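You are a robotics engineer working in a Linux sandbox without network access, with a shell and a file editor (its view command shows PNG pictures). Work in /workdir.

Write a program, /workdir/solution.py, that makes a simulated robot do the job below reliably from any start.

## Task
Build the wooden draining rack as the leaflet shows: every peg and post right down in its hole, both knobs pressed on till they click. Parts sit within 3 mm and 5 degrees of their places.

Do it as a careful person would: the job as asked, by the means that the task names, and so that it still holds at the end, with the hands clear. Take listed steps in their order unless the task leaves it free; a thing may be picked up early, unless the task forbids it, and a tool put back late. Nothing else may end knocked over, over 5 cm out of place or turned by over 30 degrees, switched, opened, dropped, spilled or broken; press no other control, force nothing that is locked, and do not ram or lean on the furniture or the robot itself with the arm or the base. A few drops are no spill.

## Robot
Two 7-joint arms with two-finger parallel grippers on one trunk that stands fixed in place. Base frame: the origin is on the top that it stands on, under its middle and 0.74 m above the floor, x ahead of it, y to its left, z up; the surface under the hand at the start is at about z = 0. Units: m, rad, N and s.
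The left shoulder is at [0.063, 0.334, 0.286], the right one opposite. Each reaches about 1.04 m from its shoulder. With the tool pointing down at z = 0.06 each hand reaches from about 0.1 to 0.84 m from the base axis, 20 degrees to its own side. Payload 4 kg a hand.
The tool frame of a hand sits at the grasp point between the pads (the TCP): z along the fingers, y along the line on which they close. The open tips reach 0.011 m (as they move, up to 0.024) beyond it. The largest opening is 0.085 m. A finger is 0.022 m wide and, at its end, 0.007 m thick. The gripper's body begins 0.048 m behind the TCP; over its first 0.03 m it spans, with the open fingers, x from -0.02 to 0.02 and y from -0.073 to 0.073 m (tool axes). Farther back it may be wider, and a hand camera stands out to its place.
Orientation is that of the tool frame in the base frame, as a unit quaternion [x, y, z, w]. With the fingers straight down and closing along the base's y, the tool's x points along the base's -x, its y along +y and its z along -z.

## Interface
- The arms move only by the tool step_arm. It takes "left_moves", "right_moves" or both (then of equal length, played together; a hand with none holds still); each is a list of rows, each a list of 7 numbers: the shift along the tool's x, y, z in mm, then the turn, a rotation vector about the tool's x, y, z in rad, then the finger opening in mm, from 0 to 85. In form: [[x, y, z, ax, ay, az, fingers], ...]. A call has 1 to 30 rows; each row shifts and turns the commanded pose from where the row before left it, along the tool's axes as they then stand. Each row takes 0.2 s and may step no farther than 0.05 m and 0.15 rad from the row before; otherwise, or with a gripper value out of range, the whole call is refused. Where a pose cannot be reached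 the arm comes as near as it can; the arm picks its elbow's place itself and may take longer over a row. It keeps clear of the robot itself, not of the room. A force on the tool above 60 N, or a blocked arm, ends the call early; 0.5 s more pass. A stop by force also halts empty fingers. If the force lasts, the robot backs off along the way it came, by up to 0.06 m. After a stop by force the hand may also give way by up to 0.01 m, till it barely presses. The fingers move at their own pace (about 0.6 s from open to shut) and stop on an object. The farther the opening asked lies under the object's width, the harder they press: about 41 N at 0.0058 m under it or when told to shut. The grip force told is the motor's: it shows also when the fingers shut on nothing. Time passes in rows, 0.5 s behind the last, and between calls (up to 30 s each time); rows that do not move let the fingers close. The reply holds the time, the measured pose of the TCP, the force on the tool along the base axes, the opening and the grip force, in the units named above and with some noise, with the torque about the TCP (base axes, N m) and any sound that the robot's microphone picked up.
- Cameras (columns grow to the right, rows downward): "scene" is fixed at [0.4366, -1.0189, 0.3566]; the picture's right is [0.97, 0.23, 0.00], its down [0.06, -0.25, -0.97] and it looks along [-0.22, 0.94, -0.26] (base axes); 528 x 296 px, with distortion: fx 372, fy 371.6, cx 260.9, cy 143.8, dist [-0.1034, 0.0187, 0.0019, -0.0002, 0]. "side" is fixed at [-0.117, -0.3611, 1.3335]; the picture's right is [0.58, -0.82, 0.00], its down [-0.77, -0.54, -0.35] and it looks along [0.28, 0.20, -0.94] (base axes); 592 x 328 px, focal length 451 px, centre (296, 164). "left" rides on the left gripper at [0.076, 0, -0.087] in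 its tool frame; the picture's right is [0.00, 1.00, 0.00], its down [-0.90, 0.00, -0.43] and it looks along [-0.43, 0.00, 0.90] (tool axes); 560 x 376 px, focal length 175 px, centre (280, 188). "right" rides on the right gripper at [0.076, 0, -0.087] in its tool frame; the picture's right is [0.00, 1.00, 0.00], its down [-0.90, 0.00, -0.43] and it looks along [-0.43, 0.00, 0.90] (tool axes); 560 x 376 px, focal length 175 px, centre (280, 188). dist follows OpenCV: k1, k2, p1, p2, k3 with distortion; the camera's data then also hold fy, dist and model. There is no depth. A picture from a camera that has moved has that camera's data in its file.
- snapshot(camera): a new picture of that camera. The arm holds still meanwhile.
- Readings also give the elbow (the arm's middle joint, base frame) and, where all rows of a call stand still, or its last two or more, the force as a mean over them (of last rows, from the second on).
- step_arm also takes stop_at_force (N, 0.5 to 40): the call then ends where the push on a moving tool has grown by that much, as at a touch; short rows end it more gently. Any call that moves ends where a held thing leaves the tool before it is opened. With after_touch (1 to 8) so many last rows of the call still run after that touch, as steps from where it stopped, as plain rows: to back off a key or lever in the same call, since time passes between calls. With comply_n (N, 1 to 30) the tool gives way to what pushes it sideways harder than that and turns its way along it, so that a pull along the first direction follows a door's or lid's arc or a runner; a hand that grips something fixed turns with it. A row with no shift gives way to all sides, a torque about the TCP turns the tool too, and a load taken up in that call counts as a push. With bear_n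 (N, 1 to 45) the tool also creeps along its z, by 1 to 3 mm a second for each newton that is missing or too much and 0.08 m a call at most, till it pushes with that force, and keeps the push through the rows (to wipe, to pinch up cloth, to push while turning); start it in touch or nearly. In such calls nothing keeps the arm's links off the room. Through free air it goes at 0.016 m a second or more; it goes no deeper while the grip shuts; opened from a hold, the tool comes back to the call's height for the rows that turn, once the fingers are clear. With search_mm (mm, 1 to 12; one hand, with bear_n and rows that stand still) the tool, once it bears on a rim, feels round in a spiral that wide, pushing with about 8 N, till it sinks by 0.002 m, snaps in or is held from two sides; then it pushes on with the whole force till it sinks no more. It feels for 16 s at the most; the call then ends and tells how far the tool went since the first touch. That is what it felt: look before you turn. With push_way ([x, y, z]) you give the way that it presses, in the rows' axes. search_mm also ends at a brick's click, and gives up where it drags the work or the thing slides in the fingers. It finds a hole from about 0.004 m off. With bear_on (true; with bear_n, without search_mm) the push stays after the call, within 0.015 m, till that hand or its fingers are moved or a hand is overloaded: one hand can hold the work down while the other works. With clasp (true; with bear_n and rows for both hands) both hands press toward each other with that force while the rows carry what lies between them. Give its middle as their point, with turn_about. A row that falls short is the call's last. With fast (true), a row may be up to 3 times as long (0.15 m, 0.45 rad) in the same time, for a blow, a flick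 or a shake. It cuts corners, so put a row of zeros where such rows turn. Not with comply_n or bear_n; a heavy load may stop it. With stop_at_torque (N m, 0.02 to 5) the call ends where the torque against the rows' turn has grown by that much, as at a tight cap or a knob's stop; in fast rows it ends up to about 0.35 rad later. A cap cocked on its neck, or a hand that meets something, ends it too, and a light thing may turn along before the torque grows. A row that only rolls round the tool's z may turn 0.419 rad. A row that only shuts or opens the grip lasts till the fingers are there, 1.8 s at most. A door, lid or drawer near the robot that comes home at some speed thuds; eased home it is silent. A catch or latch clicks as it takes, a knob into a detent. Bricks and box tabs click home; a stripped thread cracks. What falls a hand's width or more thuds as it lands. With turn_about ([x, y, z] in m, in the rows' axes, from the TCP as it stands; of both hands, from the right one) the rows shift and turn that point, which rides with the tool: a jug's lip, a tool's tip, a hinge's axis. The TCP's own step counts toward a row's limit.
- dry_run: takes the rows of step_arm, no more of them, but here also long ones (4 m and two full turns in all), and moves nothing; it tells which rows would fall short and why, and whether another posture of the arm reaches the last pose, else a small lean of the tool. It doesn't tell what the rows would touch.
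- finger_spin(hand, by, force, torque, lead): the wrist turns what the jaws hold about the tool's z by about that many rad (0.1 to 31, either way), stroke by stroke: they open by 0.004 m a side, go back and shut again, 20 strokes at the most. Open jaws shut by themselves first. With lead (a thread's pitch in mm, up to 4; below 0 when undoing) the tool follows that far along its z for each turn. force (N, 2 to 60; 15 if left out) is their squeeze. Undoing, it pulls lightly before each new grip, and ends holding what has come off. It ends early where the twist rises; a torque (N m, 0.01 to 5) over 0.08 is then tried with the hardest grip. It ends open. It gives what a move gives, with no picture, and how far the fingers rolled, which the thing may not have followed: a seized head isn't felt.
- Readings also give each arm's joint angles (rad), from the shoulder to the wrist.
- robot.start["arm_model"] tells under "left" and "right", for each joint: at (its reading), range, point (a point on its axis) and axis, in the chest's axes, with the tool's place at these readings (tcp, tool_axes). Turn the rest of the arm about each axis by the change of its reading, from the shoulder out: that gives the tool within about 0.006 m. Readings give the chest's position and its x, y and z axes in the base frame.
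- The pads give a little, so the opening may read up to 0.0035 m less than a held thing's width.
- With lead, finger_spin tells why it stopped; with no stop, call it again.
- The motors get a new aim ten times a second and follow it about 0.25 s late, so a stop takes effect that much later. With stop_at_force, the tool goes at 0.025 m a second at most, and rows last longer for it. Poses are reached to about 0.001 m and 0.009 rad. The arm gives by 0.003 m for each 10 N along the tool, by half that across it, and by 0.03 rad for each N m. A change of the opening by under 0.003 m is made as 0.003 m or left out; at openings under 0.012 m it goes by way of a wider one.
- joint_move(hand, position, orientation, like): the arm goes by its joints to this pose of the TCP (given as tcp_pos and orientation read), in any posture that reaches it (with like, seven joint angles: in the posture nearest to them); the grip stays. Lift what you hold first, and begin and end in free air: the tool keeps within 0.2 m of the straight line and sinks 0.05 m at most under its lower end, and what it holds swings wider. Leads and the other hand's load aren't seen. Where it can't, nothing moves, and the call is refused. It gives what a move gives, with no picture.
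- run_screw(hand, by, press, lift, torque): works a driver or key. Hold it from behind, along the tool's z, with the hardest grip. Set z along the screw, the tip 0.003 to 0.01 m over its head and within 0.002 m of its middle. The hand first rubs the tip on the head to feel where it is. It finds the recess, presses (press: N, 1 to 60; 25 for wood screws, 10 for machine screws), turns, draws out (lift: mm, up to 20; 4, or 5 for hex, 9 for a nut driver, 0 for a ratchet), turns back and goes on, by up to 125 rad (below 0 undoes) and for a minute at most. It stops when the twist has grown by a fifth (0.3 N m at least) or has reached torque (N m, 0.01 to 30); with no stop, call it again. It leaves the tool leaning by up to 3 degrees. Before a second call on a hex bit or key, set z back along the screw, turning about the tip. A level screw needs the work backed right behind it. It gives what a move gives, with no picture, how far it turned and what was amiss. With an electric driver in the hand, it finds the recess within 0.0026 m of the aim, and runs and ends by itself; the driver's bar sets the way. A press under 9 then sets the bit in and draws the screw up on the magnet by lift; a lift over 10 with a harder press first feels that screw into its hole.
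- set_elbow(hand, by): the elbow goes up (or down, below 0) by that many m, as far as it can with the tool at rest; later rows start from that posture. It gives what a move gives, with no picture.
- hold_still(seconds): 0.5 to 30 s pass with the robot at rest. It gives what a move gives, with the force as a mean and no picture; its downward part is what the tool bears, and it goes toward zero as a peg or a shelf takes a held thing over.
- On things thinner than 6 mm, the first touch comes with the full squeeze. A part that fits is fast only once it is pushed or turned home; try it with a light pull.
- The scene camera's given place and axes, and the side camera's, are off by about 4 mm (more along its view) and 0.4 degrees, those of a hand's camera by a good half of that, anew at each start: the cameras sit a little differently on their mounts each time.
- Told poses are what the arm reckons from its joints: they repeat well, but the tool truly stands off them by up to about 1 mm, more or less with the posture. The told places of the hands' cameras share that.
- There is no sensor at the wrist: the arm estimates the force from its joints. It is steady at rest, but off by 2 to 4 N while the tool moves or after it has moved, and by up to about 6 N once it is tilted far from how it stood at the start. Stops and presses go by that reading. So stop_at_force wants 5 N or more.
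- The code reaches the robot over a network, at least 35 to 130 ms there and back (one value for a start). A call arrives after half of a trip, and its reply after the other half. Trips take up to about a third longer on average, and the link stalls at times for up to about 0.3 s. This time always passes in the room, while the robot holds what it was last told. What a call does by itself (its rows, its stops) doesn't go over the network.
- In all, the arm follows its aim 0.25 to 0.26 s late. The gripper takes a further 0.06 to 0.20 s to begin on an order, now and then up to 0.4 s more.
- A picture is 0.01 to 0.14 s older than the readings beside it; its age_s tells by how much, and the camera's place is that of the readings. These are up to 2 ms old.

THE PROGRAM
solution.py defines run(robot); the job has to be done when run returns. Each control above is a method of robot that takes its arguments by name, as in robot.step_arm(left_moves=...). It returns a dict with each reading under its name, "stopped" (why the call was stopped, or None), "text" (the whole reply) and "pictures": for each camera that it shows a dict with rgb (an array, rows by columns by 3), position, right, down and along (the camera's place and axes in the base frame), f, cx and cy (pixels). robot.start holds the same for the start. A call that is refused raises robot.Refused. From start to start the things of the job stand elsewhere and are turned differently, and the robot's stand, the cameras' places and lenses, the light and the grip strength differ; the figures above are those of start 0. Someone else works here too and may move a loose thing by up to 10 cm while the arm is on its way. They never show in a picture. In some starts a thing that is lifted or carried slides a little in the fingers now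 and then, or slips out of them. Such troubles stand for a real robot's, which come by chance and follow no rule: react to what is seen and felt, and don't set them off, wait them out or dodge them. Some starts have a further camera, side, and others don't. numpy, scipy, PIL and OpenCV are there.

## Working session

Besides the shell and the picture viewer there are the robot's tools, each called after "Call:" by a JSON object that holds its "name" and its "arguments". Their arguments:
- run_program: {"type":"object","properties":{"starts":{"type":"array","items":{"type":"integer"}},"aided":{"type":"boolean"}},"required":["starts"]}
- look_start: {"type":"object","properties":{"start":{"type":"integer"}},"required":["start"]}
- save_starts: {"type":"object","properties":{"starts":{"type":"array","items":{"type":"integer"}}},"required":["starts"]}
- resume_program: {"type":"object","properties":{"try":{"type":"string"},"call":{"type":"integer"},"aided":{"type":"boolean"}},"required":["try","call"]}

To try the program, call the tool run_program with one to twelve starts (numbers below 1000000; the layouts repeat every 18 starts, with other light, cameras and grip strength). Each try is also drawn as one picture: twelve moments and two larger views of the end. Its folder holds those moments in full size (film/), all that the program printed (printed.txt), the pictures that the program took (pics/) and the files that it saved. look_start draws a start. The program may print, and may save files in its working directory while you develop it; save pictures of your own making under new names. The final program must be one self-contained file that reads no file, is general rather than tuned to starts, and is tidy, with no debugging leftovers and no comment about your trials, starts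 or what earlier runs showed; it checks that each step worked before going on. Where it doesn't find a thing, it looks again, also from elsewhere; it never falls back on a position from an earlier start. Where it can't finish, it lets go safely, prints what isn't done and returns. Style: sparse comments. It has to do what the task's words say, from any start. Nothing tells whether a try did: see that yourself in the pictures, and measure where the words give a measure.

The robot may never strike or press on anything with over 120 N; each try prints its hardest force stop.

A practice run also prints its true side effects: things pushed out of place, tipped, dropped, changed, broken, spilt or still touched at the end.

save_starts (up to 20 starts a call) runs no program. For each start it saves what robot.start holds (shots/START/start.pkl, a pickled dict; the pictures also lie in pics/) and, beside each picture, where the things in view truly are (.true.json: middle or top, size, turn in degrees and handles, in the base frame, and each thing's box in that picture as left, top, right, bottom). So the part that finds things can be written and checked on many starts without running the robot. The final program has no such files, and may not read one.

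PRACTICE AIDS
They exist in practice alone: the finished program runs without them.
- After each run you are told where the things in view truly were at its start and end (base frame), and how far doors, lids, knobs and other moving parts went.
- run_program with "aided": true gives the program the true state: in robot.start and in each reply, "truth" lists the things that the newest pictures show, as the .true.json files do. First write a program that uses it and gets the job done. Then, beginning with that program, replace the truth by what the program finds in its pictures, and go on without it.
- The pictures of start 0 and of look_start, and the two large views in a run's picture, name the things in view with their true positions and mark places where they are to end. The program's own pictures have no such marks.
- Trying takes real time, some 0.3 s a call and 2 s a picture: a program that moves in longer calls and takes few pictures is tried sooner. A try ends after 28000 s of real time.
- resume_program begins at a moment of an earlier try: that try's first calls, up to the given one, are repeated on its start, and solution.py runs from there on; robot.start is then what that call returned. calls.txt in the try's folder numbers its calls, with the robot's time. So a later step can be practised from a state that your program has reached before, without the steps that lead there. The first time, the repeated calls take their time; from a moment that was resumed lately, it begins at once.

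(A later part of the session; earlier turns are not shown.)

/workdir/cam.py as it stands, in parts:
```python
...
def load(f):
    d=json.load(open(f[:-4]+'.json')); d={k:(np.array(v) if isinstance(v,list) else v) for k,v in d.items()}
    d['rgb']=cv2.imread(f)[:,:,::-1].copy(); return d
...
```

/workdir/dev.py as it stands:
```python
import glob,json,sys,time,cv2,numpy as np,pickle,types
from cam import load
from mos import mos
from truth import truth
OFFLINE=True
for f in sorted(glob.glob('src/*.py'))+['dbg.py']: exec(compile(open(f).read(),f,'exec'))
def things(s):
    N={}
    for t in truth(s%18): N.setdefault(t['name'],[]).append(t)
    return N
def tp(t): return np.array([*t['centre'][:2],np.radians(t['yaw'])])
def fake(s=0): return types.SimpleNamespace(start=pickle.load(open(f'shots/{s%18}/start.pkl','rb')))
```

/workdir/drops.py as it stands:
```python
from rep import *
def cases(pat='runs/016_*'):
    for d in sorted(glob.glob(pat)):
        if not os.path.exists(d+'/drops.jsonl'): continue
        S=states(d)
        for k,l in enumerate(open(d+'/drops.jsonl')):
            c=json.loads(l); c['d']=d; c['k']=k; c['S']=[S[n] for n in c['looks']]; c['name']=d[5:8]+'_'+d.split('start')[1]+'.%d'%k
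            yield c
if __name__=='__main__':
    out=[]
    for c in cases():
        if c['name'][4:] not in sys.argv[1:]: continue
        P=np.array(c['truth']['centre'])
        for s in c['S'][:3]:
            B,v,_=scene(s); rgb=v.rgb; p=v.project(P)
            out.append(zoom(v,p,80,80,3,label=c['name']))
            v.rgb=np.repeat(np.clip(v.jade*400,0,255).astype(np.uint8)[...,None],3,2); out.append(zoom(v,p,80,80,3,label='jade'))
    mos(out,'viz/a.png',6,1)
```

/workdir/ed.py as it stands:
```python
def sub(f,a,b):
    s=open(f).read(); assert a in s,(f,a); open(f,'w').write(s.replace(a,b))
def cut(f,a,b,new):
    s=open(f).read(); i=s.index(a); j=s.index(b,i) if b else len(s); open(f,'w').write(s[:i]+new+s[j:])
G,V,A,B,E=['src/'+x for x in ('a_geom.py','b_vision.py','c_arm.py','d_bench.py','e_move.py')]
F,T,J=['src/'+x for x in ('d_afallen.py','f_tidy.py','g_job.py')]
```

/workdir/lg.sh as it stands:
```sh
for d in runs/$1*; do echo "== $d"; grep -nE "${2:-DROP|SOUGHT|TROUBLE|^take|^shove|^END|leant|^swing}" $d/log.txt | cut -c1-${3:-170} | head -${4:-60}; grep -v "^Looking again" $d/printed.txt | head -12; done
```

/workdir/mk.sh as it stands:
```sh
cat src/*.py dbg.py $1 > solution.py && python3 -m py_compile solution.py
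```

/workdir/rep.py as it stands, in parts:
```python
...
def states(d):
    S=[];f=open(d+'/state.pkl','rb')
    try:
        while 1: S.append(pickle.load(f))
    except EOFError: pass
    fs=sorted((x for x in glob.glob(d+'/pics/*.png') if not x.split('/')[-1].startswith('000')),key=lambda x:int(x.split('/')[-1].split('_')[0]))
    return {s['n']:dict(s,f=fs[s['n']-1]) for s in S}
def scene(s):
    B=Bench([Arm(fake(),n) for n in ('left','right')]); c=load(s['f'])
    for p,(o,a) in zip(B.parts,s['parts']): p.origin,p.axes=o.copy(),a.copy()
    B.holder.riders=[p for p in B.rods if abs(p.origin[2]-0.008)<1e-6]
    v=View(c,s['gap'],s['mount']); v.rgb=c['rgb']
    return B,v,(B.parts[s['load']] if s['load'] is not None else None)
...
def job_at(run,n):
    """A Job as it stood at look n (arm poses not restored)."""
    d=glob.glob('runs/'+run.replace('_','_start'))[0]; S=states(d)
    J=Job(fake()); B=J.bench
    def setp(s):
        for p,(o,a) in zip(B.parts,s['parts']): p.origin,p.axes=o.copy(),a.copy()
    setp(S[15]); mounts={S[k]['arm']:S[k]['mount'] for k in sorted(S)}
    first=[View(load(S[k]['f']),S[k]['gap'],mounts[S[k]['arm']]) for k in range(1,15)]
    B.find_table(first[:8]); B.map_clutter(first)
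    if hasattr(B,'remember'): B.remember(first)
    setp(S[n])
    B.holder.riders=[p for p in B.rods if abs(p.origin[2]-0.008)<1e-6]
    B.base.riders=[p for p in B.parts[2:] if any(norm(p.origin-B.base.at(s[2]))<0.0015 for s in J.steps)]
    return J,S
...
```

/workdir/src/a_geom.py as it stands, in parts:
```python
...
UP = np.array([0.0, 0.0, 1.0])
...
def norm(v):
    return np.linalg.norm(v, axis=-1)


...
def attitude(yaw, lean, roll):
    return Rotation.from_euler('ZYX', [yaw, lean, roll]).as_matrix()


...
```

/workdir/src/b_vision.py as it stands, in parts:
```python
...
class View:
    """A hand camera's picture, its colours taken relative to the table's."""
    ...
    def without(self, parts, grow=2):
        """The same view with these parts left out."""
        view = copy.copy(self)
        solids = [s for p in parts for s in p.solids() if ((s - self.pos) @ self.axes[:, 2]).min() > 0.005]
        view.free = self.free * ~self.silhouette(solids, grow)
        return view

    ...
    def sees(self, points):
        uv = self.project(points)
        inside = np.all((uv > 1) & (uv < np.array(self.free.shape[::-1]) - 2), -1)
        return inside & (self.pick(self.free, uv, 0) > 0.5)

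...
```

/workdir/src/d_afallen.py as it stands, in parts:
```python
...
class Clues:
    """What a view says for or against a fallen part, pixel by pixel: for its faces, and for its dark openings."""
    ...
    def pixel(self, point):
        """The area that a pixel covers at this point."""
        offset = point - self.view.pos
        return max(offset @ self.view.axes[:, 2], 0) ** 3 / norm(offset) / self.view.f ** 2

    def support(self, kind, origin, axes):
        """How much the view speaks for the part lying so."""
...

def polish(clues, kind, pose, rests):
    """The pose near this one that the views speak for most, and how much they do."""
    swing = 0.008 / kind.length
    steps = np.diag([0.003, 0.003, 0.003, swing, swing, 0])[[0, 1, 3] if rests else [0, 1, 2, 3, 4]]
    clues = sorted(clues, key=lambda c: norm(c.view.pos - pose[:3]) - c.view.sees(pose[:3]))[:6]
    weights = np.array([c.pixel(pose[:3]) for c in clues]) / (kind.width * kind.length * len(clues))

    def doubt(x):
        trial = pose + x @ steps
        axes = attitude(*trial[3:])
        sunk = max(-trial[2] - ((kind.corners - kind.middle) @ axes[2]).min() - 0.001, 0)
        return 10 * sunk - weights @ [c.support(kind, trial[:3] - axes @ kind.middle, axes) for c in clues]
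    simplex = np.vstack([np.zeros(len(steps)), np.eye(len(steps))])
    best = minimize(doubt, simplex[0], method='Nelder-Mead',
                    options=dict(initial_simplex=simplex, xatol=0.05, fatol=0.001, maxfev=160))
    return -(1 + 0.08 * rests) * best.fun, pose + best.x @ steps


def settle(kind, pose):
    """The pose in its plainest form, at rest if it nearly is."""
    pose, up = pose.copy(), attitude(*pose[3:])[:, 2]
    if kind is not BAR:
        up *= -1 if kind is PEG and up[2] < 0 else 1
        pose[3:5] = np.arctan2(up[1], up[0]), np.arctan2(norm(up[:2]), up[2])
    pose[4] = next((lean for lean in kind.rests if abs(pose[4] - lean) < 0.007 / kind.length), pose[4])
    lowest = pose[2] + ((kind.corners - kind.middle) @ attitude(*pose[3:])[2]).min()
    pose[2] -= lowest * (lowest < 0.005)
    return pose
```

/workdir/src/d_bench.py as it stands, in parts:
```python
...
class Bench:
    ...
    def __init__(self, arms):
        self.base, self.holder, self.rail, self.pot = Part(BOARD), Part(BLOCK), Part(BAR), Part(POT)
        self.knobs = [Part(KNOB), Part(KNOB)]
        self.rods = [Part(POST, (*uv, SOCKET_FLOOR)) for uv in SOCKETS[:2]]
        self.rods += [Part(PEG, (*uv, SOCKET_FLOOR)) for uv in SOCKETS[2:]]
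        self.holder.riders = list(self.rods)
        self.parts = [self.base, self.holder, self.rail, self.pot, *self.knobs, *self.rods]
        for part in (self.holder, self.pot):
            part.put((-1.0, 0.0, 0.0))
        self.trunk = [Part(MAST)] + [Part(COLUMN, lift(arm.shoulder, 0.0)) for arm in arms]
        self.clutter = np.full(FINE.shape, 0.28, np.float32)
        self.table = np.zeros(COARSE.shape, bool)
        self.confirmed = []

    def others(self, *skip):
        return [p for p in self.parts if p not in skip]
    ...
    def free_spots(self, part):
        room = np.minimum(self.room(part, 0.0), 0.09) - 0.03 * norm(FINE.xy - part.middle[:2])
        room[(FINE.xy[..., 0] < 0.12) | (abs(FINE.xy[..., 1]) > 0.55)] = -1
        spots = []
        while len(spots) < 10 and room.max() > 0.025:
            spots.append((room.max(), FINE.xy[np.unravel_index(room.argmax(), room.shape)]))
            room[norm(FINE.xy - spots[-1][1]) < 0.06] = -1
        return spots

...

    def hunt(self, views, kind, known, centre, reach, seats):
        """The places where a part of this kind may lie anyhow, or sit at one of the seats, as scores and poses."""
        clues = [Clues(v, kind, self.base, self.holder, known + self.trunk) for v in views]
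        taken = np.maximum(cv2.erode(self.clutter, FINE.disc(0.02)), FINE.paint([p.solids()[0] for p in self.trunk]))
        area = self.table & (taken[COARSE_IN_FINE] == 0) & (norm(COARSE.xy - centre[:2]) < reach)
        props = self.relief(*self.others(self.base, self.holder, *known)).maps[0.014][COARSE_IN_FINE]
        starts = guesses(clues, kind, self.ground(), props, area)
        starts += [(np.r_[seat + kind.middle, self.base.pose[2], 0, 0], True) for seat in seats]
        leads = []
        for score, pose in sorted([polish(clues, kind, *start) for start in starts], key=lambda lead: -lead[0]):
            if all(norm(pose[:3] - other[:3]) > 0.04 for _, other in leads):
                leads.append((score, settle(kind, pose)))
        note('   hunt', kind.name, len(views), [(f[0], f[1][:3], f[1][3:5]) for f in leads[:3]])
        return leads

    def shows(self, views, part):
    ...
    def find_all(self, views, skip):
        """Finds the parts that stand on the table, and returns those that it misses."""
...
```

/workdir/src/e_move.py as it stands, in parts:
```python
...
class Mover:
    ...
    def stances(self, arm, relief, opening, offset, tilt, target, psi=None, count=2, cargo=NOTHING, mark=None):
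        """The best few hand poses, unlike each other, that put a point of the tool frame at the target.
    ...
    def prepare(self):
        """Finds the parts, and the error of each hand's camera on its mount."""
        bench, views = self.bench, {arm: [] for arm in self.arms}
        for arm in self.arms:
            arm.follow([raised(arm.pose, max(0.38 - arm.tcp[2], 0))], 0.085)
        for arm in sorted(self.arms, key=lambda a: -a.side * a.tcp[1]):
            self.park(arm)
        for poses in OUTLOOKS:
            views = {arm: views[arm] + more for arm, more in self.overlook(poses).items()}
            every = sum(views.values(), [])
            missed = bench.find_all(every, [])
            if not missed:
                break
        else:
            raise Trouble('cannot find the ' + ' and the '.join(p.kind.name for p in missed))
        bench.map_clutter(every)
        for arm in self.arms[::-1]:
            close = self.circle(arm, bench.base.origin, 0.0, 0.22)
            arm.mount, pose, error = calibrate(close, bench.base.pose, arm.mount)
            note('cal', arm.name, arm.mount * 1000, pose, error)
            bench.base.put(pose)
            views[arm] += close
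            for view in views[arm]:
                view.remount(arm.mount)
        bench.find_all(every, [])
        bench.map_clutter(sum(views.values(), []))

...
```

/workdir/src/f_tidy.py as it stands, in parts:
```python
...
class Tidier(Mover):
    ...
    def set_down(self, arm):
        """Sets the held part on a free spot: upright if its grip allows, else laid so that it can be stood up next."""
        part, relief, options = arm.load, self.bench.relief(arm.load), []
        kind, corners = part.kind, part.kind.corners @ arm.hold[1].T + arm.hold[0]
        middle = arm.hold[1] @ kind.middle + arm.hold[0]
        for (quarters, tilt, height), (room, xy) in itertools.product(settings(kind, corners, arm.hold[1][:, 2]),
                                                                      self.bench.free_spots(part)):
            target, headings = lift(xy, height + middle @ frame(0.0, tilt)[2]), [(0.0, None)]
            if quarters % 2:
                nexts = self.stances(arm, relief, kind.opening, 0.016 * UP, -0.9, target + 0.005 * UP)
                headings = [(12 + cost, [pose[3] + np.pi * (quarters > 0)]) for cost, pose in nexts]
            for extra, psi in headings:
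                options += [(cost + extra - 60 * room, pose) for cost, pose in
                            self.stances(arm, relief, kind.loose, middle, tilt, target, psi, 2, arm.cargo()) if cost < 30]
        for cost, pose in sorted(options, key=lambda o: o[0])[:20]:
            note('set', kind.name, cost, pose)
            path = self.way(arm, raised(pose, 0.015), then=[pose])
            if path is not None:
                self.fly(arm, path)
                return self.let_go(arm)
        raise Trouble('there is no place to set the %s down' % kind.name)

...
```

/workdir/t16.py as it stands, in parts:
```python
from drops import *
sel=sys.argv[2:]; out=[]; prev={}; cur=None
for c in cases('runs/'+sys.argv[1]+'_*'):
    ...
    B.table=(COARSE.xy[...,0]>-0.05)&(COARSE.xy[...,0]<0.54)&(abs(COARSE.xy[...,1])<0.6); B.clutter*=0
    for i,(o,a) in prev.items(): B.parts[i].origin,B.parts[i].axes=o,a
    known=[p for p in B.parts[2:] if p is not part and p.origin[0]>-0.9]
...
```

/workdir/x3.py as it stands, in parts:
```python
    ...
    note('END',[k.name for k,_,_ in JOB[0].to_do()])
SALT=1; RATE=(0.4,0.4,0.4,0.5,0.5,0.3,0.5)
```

View /workdir/viz/a.png

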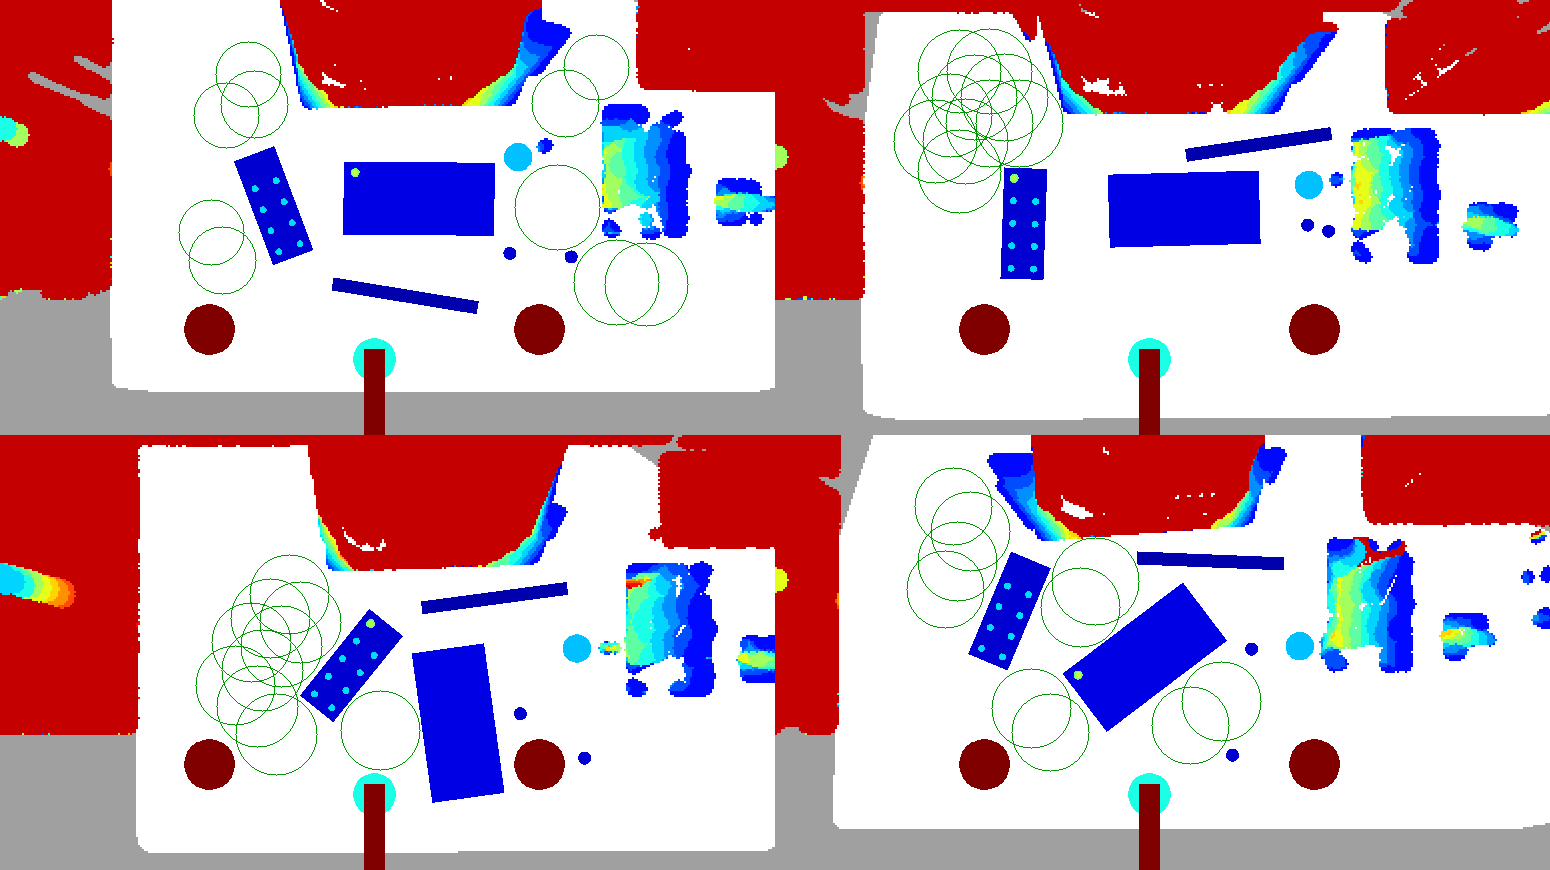

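```bash
cd /workdir && cat > /tmp/e.py <<'EOF'
from ed import *
cut(F,'def polish','def settle','''def backing(clues, kind, pose):
    """How much the views speak for the pose, as a share of the part's size."""
    axes = attitude(*pose[3:])
    areas = [c.pixel(pose[:3]) * c.support(kind, pose[:3] - axes @ kind.middle, axes) for c in clues]
    return np.mean(areas) / (kind.width * kind.length)


def closest(clues, point, count):
    return sorted(clues, key=lambda c: norm(c.view.pos - point) - c.view.sees(point))[:count]


def polish(clues, kind, pose, rests):
    """The pose near this one that the views speak for most, and how much they do."""
    swing, clues = 0.008 / kind.length, closest(clues, pose[:3], 6)
    steps = np.diag([0.003, 0.003, 0.003, swing, swing, 0])[[0, 1, 3] if rests else [0, 1, 2, 3, 4]]

    def doubt(x):
        trial = pose + x @ steps
        sunk = max(-trial[2] - ((kind.corners - kind.middle) @ attitude(*trial[3:])[2]).min() - 0.001, 0)
        return 10 * sunk - backing(clues, kind, trial)
    simplex = np.vstack([np.zeros(len(steps)), np.eye(len(steps))])
    best = minimize(doubt, simplex[0], method='Nelder-Mead',
                    options=dict(initial_simplex=simplex, xatol=0.05, fatol=0.001, maxfev=160))
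    return -(1 + 0.08 * rests) * best.fun, pose + best.x @ steps


''')
sub(B,'''        starts += [(np.r_[seat + kind.middle, self.base.pose[2], 0, 0], True) for seat in seats]
        leads = []
        for score, pose in sorted([polish(clues, kind, *start) for start in starts], key=lambda lead: -lead[0]):
''','''        starts += [(np.r_[seat + kind.middle, self.base.pose[2], 0, 0], True) for seat in seats
                   if norm((seat - centre)[:2]) < reach]
        before = [Clues(v, kind, self.base, self.holder, self.trunk) for v in self.first_views]
        fits = [(score - 1.5 * max(backing(closest(before, pose[:3], 3), kind, pose), 0), pose)
                for score, pose in (polish(clues, kind, *start) for start in starts)]
        leads = []
        for score, pose in sorted(fits, key=lambda lead: -lead[0]):
''')
sub(B,'''    def hunt(self''','''    def remember(self, views):
        """Keeps these views without the parts, so that nothing else in them is later taken for one."""
        self.first_views = [v.without(self.parts, 4) for v in views]

    def hunt(self''')
sub(B,"        self.confirmed = []\n\n    def others","        self.confirmed, self.first_views = [], []\n\n    def others")
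sub(B,"while len(spots) < 10 and","while len(spots) < 30 and")
sub(E,"        bench.find_all(every, [])\n","        bench.find_all(every, [])\n        bench.remember(every)\n")
sub(T,'''            if quarters % 2:
                nexts = self.stances(arm, relief, kind.opening, 0.016 * UP, -0.9, target + 0.005 * UP)
                headings = [(12 + cost, [pose[3] + np.pi * (quarters > 0)]) for cost, pose in nexts]
''','''            if quarters % 2:
                nexts = self.stances(arm, relief, kind.opening, 0.016 * UP, -0.9, target + 0.005 * UP, count=4)
                headings = [(42, None)] + [(12 + cost, [pose[3] + np.pi * (quarters > 0)]) for cost, pose in nexts]
''')
sub('rep.py',"B.remember(first)","B.remember(first[:8])")
sub('t16.py',"    for i,(o,a) in prev.items()","    B.first_views=FV.setdefault(c['d'],None) or FV.__setitem__(c['d'],first_views(c['d'])) or FV[c['d']]\n    for k in [k for k in FV if k!=c['d']]: del FV[k]\n    for i,(o,a) in prev.items()")
sub('t16.py',"sel=sys.argv[2:]","""FV={}
def first_views(d):
    S=states(d); B=scene(S[15])[0]; m={S[k]['arm']:S[k]['mount'] for k in sorted(S)}
    return [View(load(S[k]['f']),S[k]['gap'],m[S[k]['arm']]).without(B.parts,4) for k in range(1,9)]
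sel=sys.argv[2:]""")
sub('x3.py',"SALT=1; RATE=(0.4,0.4,0.4,0.5,0.5,0.3,0.5)","SALT=2; RATE=(0.2,0.2,0.1,0.3,0.3,0.35,0.4)")
EOF
PYTHONPATH=. python3 /tmp/e.py && (Q=1 python3 t16.py '0[12][6781]' 2>&1 | tail -40)
```

```text
016_1.5 peg rank [3] 0.06 far 0.20 close 0.15 [ 49. -94. -27.] lean 70/0 z 0.078 2s BAD
016_1.8 peg rank [2] 0.10 far 0.13 close 0.10 [-0.  1. -1.] lean 0/0 z 0.078 2s 
016_2.7 peg rank [0] 0.47 far 0.07 close 0.47 [-1. -1. -8.] lean 90/100 z 0.014 1s BAD
016_2.9 pot rank [0] 0.43 far 0.03 close 0.43 [  0.  -1. -10.] lean 65/63 z 0.055 2s BAD
016_3.2 peg rank [0] 0.08 far 0.03 close 0.08 [ 0. -0. -1.] lean 0/0 z 0.078 2s 
016_4.2 peg rank [1] 0.08 far 0.08 close 0.08 [3. 5. 0.] lean 90/90 z 0.006 2s BAD
016_4.5 peg rank [1] 0.10 far 0.11 close 0.10 [-3.  3. 11.] lean 12/12 z 0.055 2s BAD
016_4.6 peg rank [0] 0.61 far 0.23 close 0.61 [-1. 34.  0.] lean 90/90 z 0.006 2s BAD
016_4.7 peg rank [] 0.00 far 0.31 close 0.12 [ -3. -37.   0.] lean 90/90 z 0.006 2s BAD
017_12.0 rail rank [] 0.00 far -0.02 close 0.01 [-32.  -6.  -0.] lean 0/0 z 0.037 3s BAD
017_6.0 post rank [0] 0.13 far -0.01 close 0.13 [-0.  2. -3.] lean 167/12 z 0.088 3s BAD
017_6.3 knob rank [0] 0.25 far 0.00 close 0.25 [-2. -1.  1.] lean 0/89 z 0.012 1s BAD
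017_6.4 knob rank [0] 0.25 far 0.00 close 0.25 [0. 3. 1.] lean 0/88 z 0.012 1s BAD
017_7.0 rail rank [0] 0.23 far 0.08 close 0.19 [ -6.  -2. -15.] lean 4/166 z 0.033 3s BAD
017_8.2 knob rank [1] 0.13 far 0.16 close 0.13 [-0.  0. -0.] lean 0/0 z 0.013 1s 
017_9.2 knob rank [0] 0.33 far 0.00 close 0.33 [ 0. -2. -1.] lean 89/0 z 0.043 1s BAD
018_19.5 peg rank [0] 0.04 far 0.03 close 0.03 [  1.  -1. -17.] lean 5/0 z 0.078 2s BAD
018_19.13 peg rank [0] 0.12 far 0.03 close 0.10 [-2.  2.  4.] lean 90/111 z 0.032 1s BAD
018_20.1 knob rank [0] 0.37 far 0.00 close 0.38 [-3. -0. -1.] lean 89/0 z 0.023 1s BAD
021_19.6 rail rank [] 0.00 far 0.06 close 0.01 [-0.  8. -5.] lean 0/90 z 0.042 3s BAD
021_21.0 post rank [] 0.00 far 0.54 close 0.05 [-4.  3. -1.] lean 6/9 z 0.089 3s BAD
021_21.1 post rank [1] 0.07 far 0.59 close 0.06 [-0.  0. -2.] lean 9/9 z 0.089 3s 
021_21.2 post rank [1] 0.04 far 0.17 close 0.05 [-1.  0. -2.] lean 9/9 z 0.089 3s 
021_21.3 post rank [1] 0.04 far 0.09 close 0.05 [ 0.  0. -2.] lean 9/9 z 0.089 2s 
021_25.0 post rank [0] 0.47 far 0.26 close 0.48 [18. -2. -4.] lean 106/73 z 0.031 3s BAD
```

```bash
cd /workdir && sh mk.sh x3.py
```

```text
(no output)
```

Call:
{"name": "run_program", "arguments": {"starts": [416,417,418,420], "aided": true}}

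```text
start 416: the program ran to its end; ended at 1205 s after 697 calls; force stops 0; side effects: none; picture: runs/023_start416/film.png
truly, at the start (base frame, m): rack base middle [0.3, 0.028, 0.015], turned -97.0 degrees; plate peg middle [0.171, 0.271, 0.056], turned -101.0 degrees; plate peg middle [0.179, 0.315, 0.056], turned -101.0 degrees; plate peg middle [0.215, 0.263, 0.056], turned -101.0 degrees; plate peg middle [0.223, 0.307, 0.056], turned -101.0 degrees; plate peg middle [0.259, 0.254, 0.056], turned -101.0 degrees; plate peg middle [0.268, 0.298, 0.056], turned -101.0 degrees; plate peg middle [0.303, 0.245, 0.056], turned -101.0 degrees; plate peg middle [0.312, 0.29, 0.056], turned -101.0 degrees; rail post middle [0.347, 0.237, 0.089], turned -101.0 degrees; rail post middle [0.356, 0.281, 0.089], turned -101.0 degrees; cloth rail middle [0.425, -0.033, 0.007], turned -91.0 degrees; cutlery pot middle [0.391, -0.286, 0.048], turned 116.0 degrees; rail knob middle [0.178, -0.15, 0.013], turned -140.0 degrees; rail knob middle [0.278, -0.219, 0.013], turned 14.0 degrees; rack leaflet middle [0.624, 0.032, 0.133], turned -90.0 degrees
truly, at the end (base frame, m): rack base middle [0.3, 0.028, 0.015], turned -97.0 degrees; plate peg middle [0.259, 0.068, 0.058], turned 177.0 degrees; plate peg middle [0.254, 0.029, 0.058], turned -56.0 degrees; plate peg middle [0.268, 0.148, 0.058], turned 80.0 degrees; plate peg middle [0.263, 0.108, 0.058], turned 176.0 degrees; plate peg middle [0.316, 0.062, 0.058], turned 119.0 degrees; plate peg middle [0.312, 0.022, 0.058], turned 90.0 degrees; plate peg middle [0.326, 0.142, 0.058], turned 120.0 degrees; plate peg middle [0.321, 0.102, 0.058], turned 83.0 degrees; rail post middle [0.367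, 0.15, 0.091], turned -18.0 degrees; rail post middle [0.337, -0.105, 0.091], turned -150.0 degrees; cloth rail middle [0.353, 0.022, 0.152], turned -97.0 degrees; cutlery pot middle [0.27, -0.054, 0.058], turned -118.0 degrees; rail knob middle [0.337, -0.105, 0.172], turned 129.0 degrees; rail knob middle [0.367, 0.15, 0.172], turned -45.0 degrees; plinth ring middle [0.273, -0.765, 0.007], turned -90.0 degrees
truly, parts that move: white pizza box lid flap turns from 90 (shut) to 0 (open) degrees: 0 at the start, 0 to 0 on the way, 0 at the end
Looking again: the peg was dropped on purpose
Looking again: the peg was dropped on purpose
Looking again: the peg was dropped on purpose

start 417: the program ran to its end; ended at 826 s after 514 calls; force stops 0; side effects: none; picture: runs/023_start417/film.png
truly, at the start (base frame, m): rack base middle [0.302, -0.069, 0.015], turned -89.0 degrees; plate peg middle [0.181, 0.231, 0.056], turned -92.0 degrees; plate peg middle [0.183, 0.276, 0.056], turned -92.0 degrees; plate peg middle [0.226, 0.229, 0.056], turned -92.0 degrees; plate peg middle [0.228, 0.274, 0.056], turned -92.0 degrees; plate peg middle [0.271, 0.228, 0.056], turned -92.0 degrees; plate peg middle [0.273, 0.273, 0.056], turned -92.0 degrees; plate peg middle [0.316, 0.226, 0.056], turned -92.0 degrees; plate peg middle [0.318, 0.271, 0.056], turned -92.0 degrees; rail post middle [0.361, 0.225, 0.089], turned -92.0 degrees; rail post middle [0.363, 0.27, 0.089], turned -92.0 degrees; cloth rail middle [0.431, -0.219, 0.007], turned -82.0 degrees; cutlery pot middle [0.351, -0.318, 0.048], turned 175.0 degrees; rail knob middle [0.271, -0.316, 0.013], turned 96.0 degrees; rail knob middle [0.258, -0.358, 0.013], turned 0.0 degrees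; rack leaflet middle [0.587, -0.04, 0.133], turned -90.0 degrees
truly, at the end (base frame, m): rack base middle [0.302, -0.069, 0.015], turned -89.0 degrees; plate peg middle [0.255, -0.036, 0.058], turned -126.0 degrees; plate peg middle [0.256, -0.076, 0.058], turned -168.0 degrees; plate peg middle [0.253, 0.044, 0.058], turned 81.0 degrees; plate peg middle [0.254, 0.004, 0.058], turned 165.0 degrees; plate peg middle [0.313, -0.034, 0.058], turned 124.0 degrees; plate peg middle [0.314, -0.074, 0.058], turned 93.0 degrees; plate peg middle [0.311, 0.046, 0.058], turned 109.0 degrees; plate peg middle [0.312, 0.006, 0.058], turned 98.0 degrees; rail post middle [0.35, 0.06, 0.091], turned -96.0 degrees; rail post middle [0.357, -0.196, 0.091], turned -142.0 degrees; cloth rail middle [0.355, -0.067, 0.152], turned -89.0 degrees; cutlery pot middle [0.283, -0.154, 0.058], turned -74.0 degrees; rail knob middle [0.35, 0.06, 0.172], turned -156.0 degrees; rail knob middle [0.357, -0.196, 0.172], turned 103.0 degrees; base seal middle [0.238, -0.53, 0.023], turned -90.0 degrees
truly, parts that move: white pizza box lid flap turns from 90 (shut) to 0 (open) degrees: 0 at the start, 0 to 0 on the way, 0 at the end
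Looking again: the peg was dropped on purpose

start 418: the program ran to its end; ended at 1111 s after 671 calls; force stops 0; side effects: none; picture: runs/023_start418/film.png
truly, at the start (base frame, m): rack base middle [0.238, -0.025, 0.015], turned -78.0 degrees; plate peg middle [0.143, 0.183, 0.056], turned -78.0 degrees; plate peg middle [0.133, 0.227, 0.056], turned -78.0 degrees; plate peg middle [0.187, 0.192, 0.056], turned -78.0 degrees; plate peg middle [0.177, 0.236, 0.056], turned -78.0 degrees; plate peg middle [0.231, 0.202, 0.056], turned -78.0 degrees; plate peg middle [0.221, 0.246, 0.056], turned -78.0 degrees; plate peg middle [0.275, 0.212, 0.056], turned -78.0 degrees; plate peg middle [0.265, 0.255, 0.056], turned -78.0 degrees; rail post middle [0.319, 0.221, 0.089], turned -78.0 degrees; rail post middle [0.309, 0.265, 0.089], turned -78.0 degrees; cloth rail middle [0.428, -0.094, 0.007], turned 84.0 degrees; cutlery pot middle [0.326, -0.272, 0.048], turned 132.0 degrees; rail knob middle [0.156, -0.224, 0.013], turned -62.0 degrees; rail knob middle [0.254, -0.308, 0.013], turned 55.0 degrees; rack leaflet middle [0.587, -0.04, 0.133], turned -90.0 degrees
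truly, at the end (base frame, m): rack base middle [0.238, -0.025, 0.015], turned -78.0 degrees; plate peg middle [0.186, 0.0, 0.058], turned -108.0 degrees; plate peg middle [0.194, -0.039, 0.058], turned 152.0 degrees; plate peg middle [0.169, 0.078, 0.058], turned 88.0 degrees; plate peg middle [0.178, 0.039, 0.058], turned -140.0 degrees; plate peg middle [0.243, 0.012, 0.058], turned -125.0 degrees; plate peg middle [0.251, -0.027, 0.058], turned 125.0 degrees; plate peg middle [0.226, 0.091, 0.058], turned 135.0 degrees; plate peg middle [0.234, 0.051, 0.058], turned 62.0 degrees; rail post middle [0.262, 0.112, 0.091], turned -94.0 degrees; rail post middle [0.316, -0.139, 0.091], turned -111.0 degrees; cloth rail middle [0.29, -0.014, 0.152], turned 102.0 degrees; cutlery pot middle [0.237, -0.111, 0.058], turned -79.0 degrees; rail knob middle [0.316, -0.139, 0.172], turned -12.0 degrees; rail knob middle [0.262, 0.112, 0.172], turned -45.0 degrees; base seal middle [0.238, -0.53, 0.023], turned -90.0 degrees
truly, parts that move: white pizza box lid flap turns from 90 (shut) to 0 (open) degrees: 0 at the start, 0 to 0 on the way, 0 at the end
Looking again: the knob was dropped on purpose
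Looking again: the peg was dropped on purpose
Looking again: the peg was dropped on purpose
Looking again: the peg was dropped on purpose

start 420: the program ran to its end; ended at 1116 s after 666 calls; force stops 0; side effects: none; picture: runs/023_start420/film.png
truly, at the start (base frame, m): rack base middle [0.244, -0.076, 0.015], turned -156.0 degrees; plate peg middle [0.265, 0.197, 0.056], turned -117.0 degrees; plate peg middle [0.286, 0.237, 0.056], turned -117.0 degrees; plate peg middle [0.305, 0.176, 0.056], turned -117.0 degrees; plate peg middle [0.326, 0.216, 0.056], turned -117.0 degrees; plate peg middle [0.345, 0.156, 0.056], turned -117.0 degrees; plate peg middle [0.366, 0.196, 0.056], turned -117.0 degrees; plate peg middle [0.385, 0.135, 0.056], turned -117.0 degrees; plate peg middle [0.406, 0.175, 0.056], turned -117.0 degrees; rail post middle [0.425, 0.115, 0.089], turned -117.0 degrees; rail post middle [0.446, 0.155, 0.089], turned -117.0 degrees; cloth rail middle [0.489, -0.081, 0.007], turned 92.0 degrees; cutlery pot middle [0.339, -0.273, 0.048], turned -109.0 degrees; rail knob middle [0.261, -0.361, 0.013], turned -137.0 degrees; rail knob middle [0.197, -0.401, 0.013], turned -143.0 degrees; rack leaflet middle [0.627, -0.119, 0.133], turned -89.0 degrees
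truly, at the end (base frame, m): rack base middle [0.244, -0.076, 0.015], turned -156.0 degrees; plate peg middle [0.265, 0.197, 0.056], turned -117.0 degrees; plate peg middle [0.286, 0.237, 0.056], turned -117.0 degrees; plate peg middle [0.305, 0.176, 0.056], turned -117.0 degrees; plate peg middle [0.326, 0.216, 0.056], turned -117.0 degrees; plate peg middle [0.345, 0.156, 0.056], turned -117.0 degrees; plate peg middle [0.366, 0.196, 0.056], turned -117.0 degrees; plate peg middle [0.385, 0.135, 0.056], turned -117.0 degrees; plate peg middle [0.406, 0.175, 0.056], turned -117.0 degrees; rail post middle [0.382, -0.071, 0.091], turned -123.0 degrees; rail post middle [0.149, -0.176, 0.091], turned 132.0 degrees; cloth rail middle [0.266, -0.124, 0.152], turned 24.0 degrees; cutlery pot middle [0.339, -0.273, 0.048], turned -109.0 degrees; rail knob middle [0.645, 0.305, 0.012], turned -46.0 degrees; rail knob middle [0.197, -0.401, 0.013], turned -143.0 degrees; base seal middle [0.288, -0.58, 0.023], turned -90.0 degrees
truly, parts that move: white pizza box right lid wing turns from 90 (shut) to 0 (open) degrees: 0 at the start, 0 to 0 on the way, 0 at the end
Looking again: the knob was dropped on purpose
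Looking again: the knob slipped out of the fingers
Looking again: the left arm met something
Looking again: the left arm met something
Looking again: the left arm met something
Looking again: the left arm met something
Looking again: the left arm met something
Looking again: the left arm met something
Looking again: the left arm met something
Looking again: the left arm met something
Not done (too much went wrong). Still to fit: knob, knob, peg, peg, peg, peg, peg, peg, peg, peg, pot.
```

```bash
cd /workdir && sh lg.sh 023 "DROP|SOUGHT|TROUBLE [^t]|TROUBLE the [a-z]* [^w]|^take|^set|^shove|^END|leant" 150
```

```text
== runs/023_start416
1:PLANNED DROPS (5 10 12)
295:DROP peg 13 14 [0.135 0.137 0.124]
322:SOUGHT peg looks 44-49 uv [-0.126 -0.165] z 0.048 lean 0 (true 0 err (-0.000 -1.000 -1.000))
535:DROP peg 4 14 [0.221 0.152 0.070]
562:SOUGHT peg looks 80-85 uv [-0.103 -0.137] z 0.006 lean 90 (true 90 err (-1.000 -1.000 0.000))
563:take peg 3.219 left 0.030 [0.176 0.138 0.027 -1.500 0.600] [0.176 0.138 0.051 -1.500 0.600]
577:set peg -4.525 [0.202 -0.246 0.056 -2.864 -0.972]
638:SOUGHT peg looks 86-93 uv [0.292 -0.085] z 0.048 lean 0 (true 0 err (-1.000 -1.000 -1.000))
741:DROP peg 11 13 [0.265 0.228 0.105]
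767:SOUGHT peg looks 106-111 uv [-0.209 -0.028] z 0.030 lean 90 (true 90 err (0.000 1.000 0.000))
768:take peg 2.748 left 0.030 [0.305 0.239 0.051 -0.177 0.600] [0.305 0.239 0.075 -0.177 0.600]
776:set peg -3.989 [0.454 0.518 0.058 2.292 -0.972]
808:SOUGHT peg looks 112-117 uv [-0.517 0.083] z 0.048 lean 0 (true 0 err (-1.000 1.000 -1.000))
906:END ()
== runs/023_start417
1:PLANNED DROPS (10)
497:DROP peg 3 11 [0.251 0.243 0.069]
522:SOUGHT peg looks 74-79 uv [-0.336 -0.055] z 0.072 lean 0 (true 0 err (-0.000 1.000 -0.000))
703:END ()
== runs/023_start418
1:PLANNED DROPS (4 6 7 8)
257:DROP knob 0 12 [0.156 -0.225 0.070]
294:SOUGHT knob looks 39-44 uv [0.178 -0.121] z 0.013 lean 0 (true 0 err (-1.000 -0.000 -0.000))
381:DROP peg 10 14 [0.271 0.200 0.069]
406:SOUGHT peg looks 58-63 uv [-0.232 0.081] z 0.072 lean 0 (true 0 err (1.000 -0.000 -0.000))
459:DROP peg 8 11 [0.255 0.156 0.205]
483:SOUGHT peg looks 70-75 uv [-0.161 0.089] z 0.006 lean 90 (true 90 err (0.000 -1.000 0.000))
484:take peg 4.115 left 0.030 [0.327 0.121 0.027 -0.709 0.600] [0.327 0.121 0.051 -0.709 0.600]
492:set peg -4.049 [0.440 0.253 0.093 -2.054 -0.969]
524:SOUGHT peg looks 76-81 uv [-0.214 0.242] z 0.048 lean 0 (true 0 err (2.000 0.000 -1.000))
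573:DROP peg 5 14 [0.243 0.229 0.069]
597:SOUGHT peg looks 88-93 uv [-0.259 0.051] z 0.072 lean 0 (true 0 err (1.000 0.000 -0.000))
890:END ()
== runs/023_start420
1:PLANNED DROPS (3 5 8 9 12)
226:DROP knob 7 16 [0.342 -0.220 0.118]
270:SOUGHT knob looks 34-40 uv [0.080 0.242] z 0.012 lean 89 (true 88 err (-0.000 -1.000 0.000))
271:take knob 13.695 left 0.042 [0.271 -0.328 0.030 -2.697 0.000] [0.271 -0.328 0.054 -2.697 0.000]
285:set knob 7.996 [0.556 0.197 0.029 -1.864 -0.018]
289:TROUBLE the knob slipped out of the fingers
370:SOUGHT knob looks 52-55 uv [-0.524 -0.183] z 0.012 lean 89 (true 88 err (-0.000 1.000 0.000))
371:TROUBLE the left arm met something
431:SOUGHT knob looks 67-67 uv [-0.523 -0.184] z 0.012 lean 89 (true 88 err (-0.000 1.000 0.000))
432:TROUBLE the left arm met something
493:SOUGHT knob looks 79-79 uv [-0.524 -0.183] z 0.012 lean 89 (true 88 err (-0.000 1.000 0.000))
494:TROUBLE the left arm met something
556:SOUGHT knob looks 91-91 uv [-0.524 -0.183] z 0.012 lean 89 (true 88 err (-0.000 1.000 0.000))
557:TROUBLE the left arm met something
620:SOUGHT knob looks 103-103 uv [-0.523 -0.183] z 0.012 lean 89 (true 88 err (-0.000 1.000 0.000))
621:TROUBLE the left arm met something
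684:SOUGHT knob looks 115-115 uv [-0.523 -0.184] z 0.012 lean 89 (true 88 err (-0.000 1.000 0.000))
685:TROUBLE the left arm met something
747:SOUGHT knob looks 127-127 uv [-0.523 -0.183] z 0.012 lean 89 (true 88 err (-0.000 1.000 0.000))
748:TROUBLE the left arm met something
811:SOUGHT knob looks 139-139 uv [-0.524 -0.184] z 0.012 lean 89 (true 88 err (-0.000 1.000 0.000))
812:TROUBLE the left arm met something
817:END (knob knob peg peg peg peg peg peg peg peg pot)
Not done (too much went wrong). Still to fit: knob, knob, peg, peg, peg, peg, peg, peg, peg, peg, pot.
```

```bash
cd /workdir && sed -n '283,372p' runs/023_start420/log.txt | cut -c1-230; grep -n "stopped\|blocked" runs/023_start420/calls.txt | head -3
```

```text
      l t374 1 [271.1 -328.5 31.9] -2.700 0.000 F1,-0,0 e399/39 g23.6 foot [259.4 -334.0 14.5]   
      l t375 3 [270.8 -328.7 56.2] -2.700 0.000 F1,0,-1 e411/37 g23.6 foot [259.1 -334.2 38.8] {'stop_a': 20}  
set knob 7.996 [0.556 0.197 0.029 -1.864 -0.018]
   dry left 18 every row is in reach
      l t380 18 [306.3 -8.8 165.6] -2.437 -0.003 F1,-1,-0 e629/41 g23.6 foot [296.4 -17.3 148.2]   
      l t384 18 [555.9 197.0 167.7] -1.865 -0.020 F0,-0,-1 e593/39 g0.0 foot [552.1 184.2 150.5]  STOP  the held thing left the tool; the commanded pose  (heard: thud)
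TROUBLE the knob slipped out of the fingers
   dry left 10 every row is in reach
      l t391 12 [489.5 321.8 359.9] -1.177 0.040 F2,-2,-1 e678/11 g0.0    
      l t394 12 [299.3 420.6 360.6] 0.002 0.148 F2,-0,-2 e706/0 g0.0    
    look#41 l
   dry left 6 every row is in reach
      l t397 11 [300.0 149.7 361.4] -0.002 0.150 F2,1,-0 e704/2 g0.0    
    look#42 l
   dry left 6 every row is in reach
      l t401 14 [300.2 20.0 360.6] -1.568 0.001 F1,1,0 e672/27 g0.0    
    look#43 l
   dry left 5 every row is in reach
      l t404 14 [330.5 220.2 361.2] -2.901 -0.002 F1,-2,-1 e603/103 g0.0    
   elbow left 0.699
    look#44 l
   dry left 10 every row is in reach
      l t411 19 [347.5 453.2 399.5] -0.856 -0.003 F1,-1,-2 e706/0 g0.0    
      l t416 18 [179.4 640.6 400.7] 1.197 0.002 F2,-1,-0 e705/1 g0.0    
   dry right 7 every row is in reach
      r t419 15 [299.2 -418.7 398.9] 0.006 0.154 F0,-1,-1 e706/0 g84.9    
      r t421 1 [299.8 -420.0 360.4] 0.004 0.156 F-1,-0,1 e706/0 g84.9  {'stop_a': 12}  
    look#45 r
   dry right 6 every row is in reach
      r t424 11 [300.0 -149.8 360.0] 0.004 0.144 F0,-1,1 e705/1 g84.9    
    look#46 r
   dry right 5 every row is in reach
      r t428 14 [301.5 -20.7 359.5] 1.565 0.001 F-2,-2,-0 e687/12 g84.9    
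    look#47 r
   dry right 5 every row is in reach
      r t432 14 [330.0 -219.9 360.0] 2.903 0.005 F-0,1,1 e700/6 g84.9    
    look#48 r
   stayed base [0.420 -0.500 -2.601] 0.998
   stayed holder [-0.1 1.6 4.2] 0.995
   stayed pot [-0.682 -0.559 0.000] 0.911
   stayed knob [0.368 0.498 0.000] 1.000
   dry right 5 every row is in reach
      r t434 8 [219.9 -59.3 359.2] 2.941 -0.001 F-0,-1,1 e702/4 g84.9    
      r t438 3 [220.2 -60.6 271.0] 2.941 -0.001 F-1,-0,2 e693/13 g84.9  {'stop_a': 12}  
    look#49 r
   dry right 5 every row is in reach
      r t442 17 [291.9 -11.7 270.6] 0.944 0.002 F-2,-0,1 e589/105 g84.9    
   elbow right 0.693
    look#50 r
   dry right 5 every row is in reach
      r t450 17 [283.8 -145.1 270.8] -1.056 0.002 F-1,1,0 e706/1 g84.9    
    look#51 r
   stayed base [-0.112 -1.277 -0.049] 0.975
   shows post [0.036 0.071 0.061]
   shows post [0.078 0.100 0.061]
   shows rail [0.377 0.291 0.049]
   dry right 12 every row is in reach
      r t454 13 [366.5 -366.5 400.2] -1.113 -0.000 F-1,3,1 e706/1 g84.9    
      r t457 12 [205.9 -624.7 401.4] -1.195 -0.012 F-2,1,-1 e683/24 g84.9    (right hand out of reach, approached as far as the arm can: row 12 (row 12: joint 1 at its end (1 is at the shoulder); short by 0.031 m and 0.017 rad))
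   dry right 3 right hand would fall short: row 1 (row 1: joint 1 at its end (1 is at the shoulder); short by 0.027 m and 0.017 rad; another posture of the arm reaches the last pose)
   dry right 5 right hand would fall short: row 2, 3 (row 2: joint 1 at its end (1 is at the shoulder); short by 0.003 m and 0.017 rad; another posture of the arm reaches the last pose)
   dry right 5 right hand would fall short: row 1, 2, 3, 4 (row 1: joint 1 at its end (1 is at the shoulder); short by 0.09 m and 0.017 rad; another posture of the arm reaches the last pose)
   dry right 5 right hand would fall short: row 1, 2, 3, 4 (row 1: joint 1 at its end (1 is at the shoulder); short by 0.21 m and 0.017 rad; another posture of the arm reaches the last pose)
      r t458 1 [206.1 -624.5 401.4] -1.195 -0.011 F-1,1,-0 e686/20 g84.9    
swing right [0.180 -0.640 0.400 -1.203 -0.002]
   dry left 11 every row is in reach
      l t472 12 [407.2 546.8 399.5] 1.455 0.002 F1,0,-1 e684/12 g85.3    
      l t475 12 [547.4 255.2 399.4] 1.739 -0.012 F1,1,1 e647/18 g85.3    
      l t482 4 [546.8 254.2 270.5] 1.736 -0.007 F1,-2,1 e640/21 g85.3  {'stop_a': 12}  
    look#52 l
   dry left 4 every row is in reach
      l t486 17 [613.5 180.6 271.4] -0.261 0.001 F-1,0,-0 e553/63 g85.3    
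    look#53 l
   dry left 5 every row is in reach
      l t490 17 [517.3 150.7 270.1] -2.268 0.002 F2,-0,-1 e530/132 g85.3    
   elbow left 0.656
    look#54 l
   hunt knob 3 ((0.378 [0.645 0.306 0.012] [-2.515 1.550]) (0.001 [0.380 -0.069 0.172] [-0.000 0.000]))
   dry left 4 every row is in reach
      l t496 7 [626.2 270.7 270.2] -2.039 -0.005 F-0,-1,-1 e612/6 g85.3    
      l t504 5 [628.5 269.9 74.3] -2.041 -0.003 F2,-0,1 e557/8 g85.3  {'stop_a': 12}  
    look#55 l
   dry left 7 every row is in reach
      l t507 10 [649.2 281.5 208.5] -1.287 -0.001 F-1,-1,0 e593/1 g85.3    
      l t510 10 [654.5 279.5 219.3] -0.156 -0.006 F-41,-26,-10 e594/-1 g85.3    
   dry left 3 every row is in reach
      l t511 3 [645.0 295.9 236.9] -0.100 0.055 F1,-1,0 e590/-1 g85.3   STOP  the arm was blocked (hand on something outside);  (stops so far: 1)
SOUGHT knob looks 52-55 uv [-0.524 -0.183] z 0.012 lean 89 (true 88 err (-0.000 1.000 0.000))
TROUBLE the left arm met something
   dry left 8 every row is in reach
```

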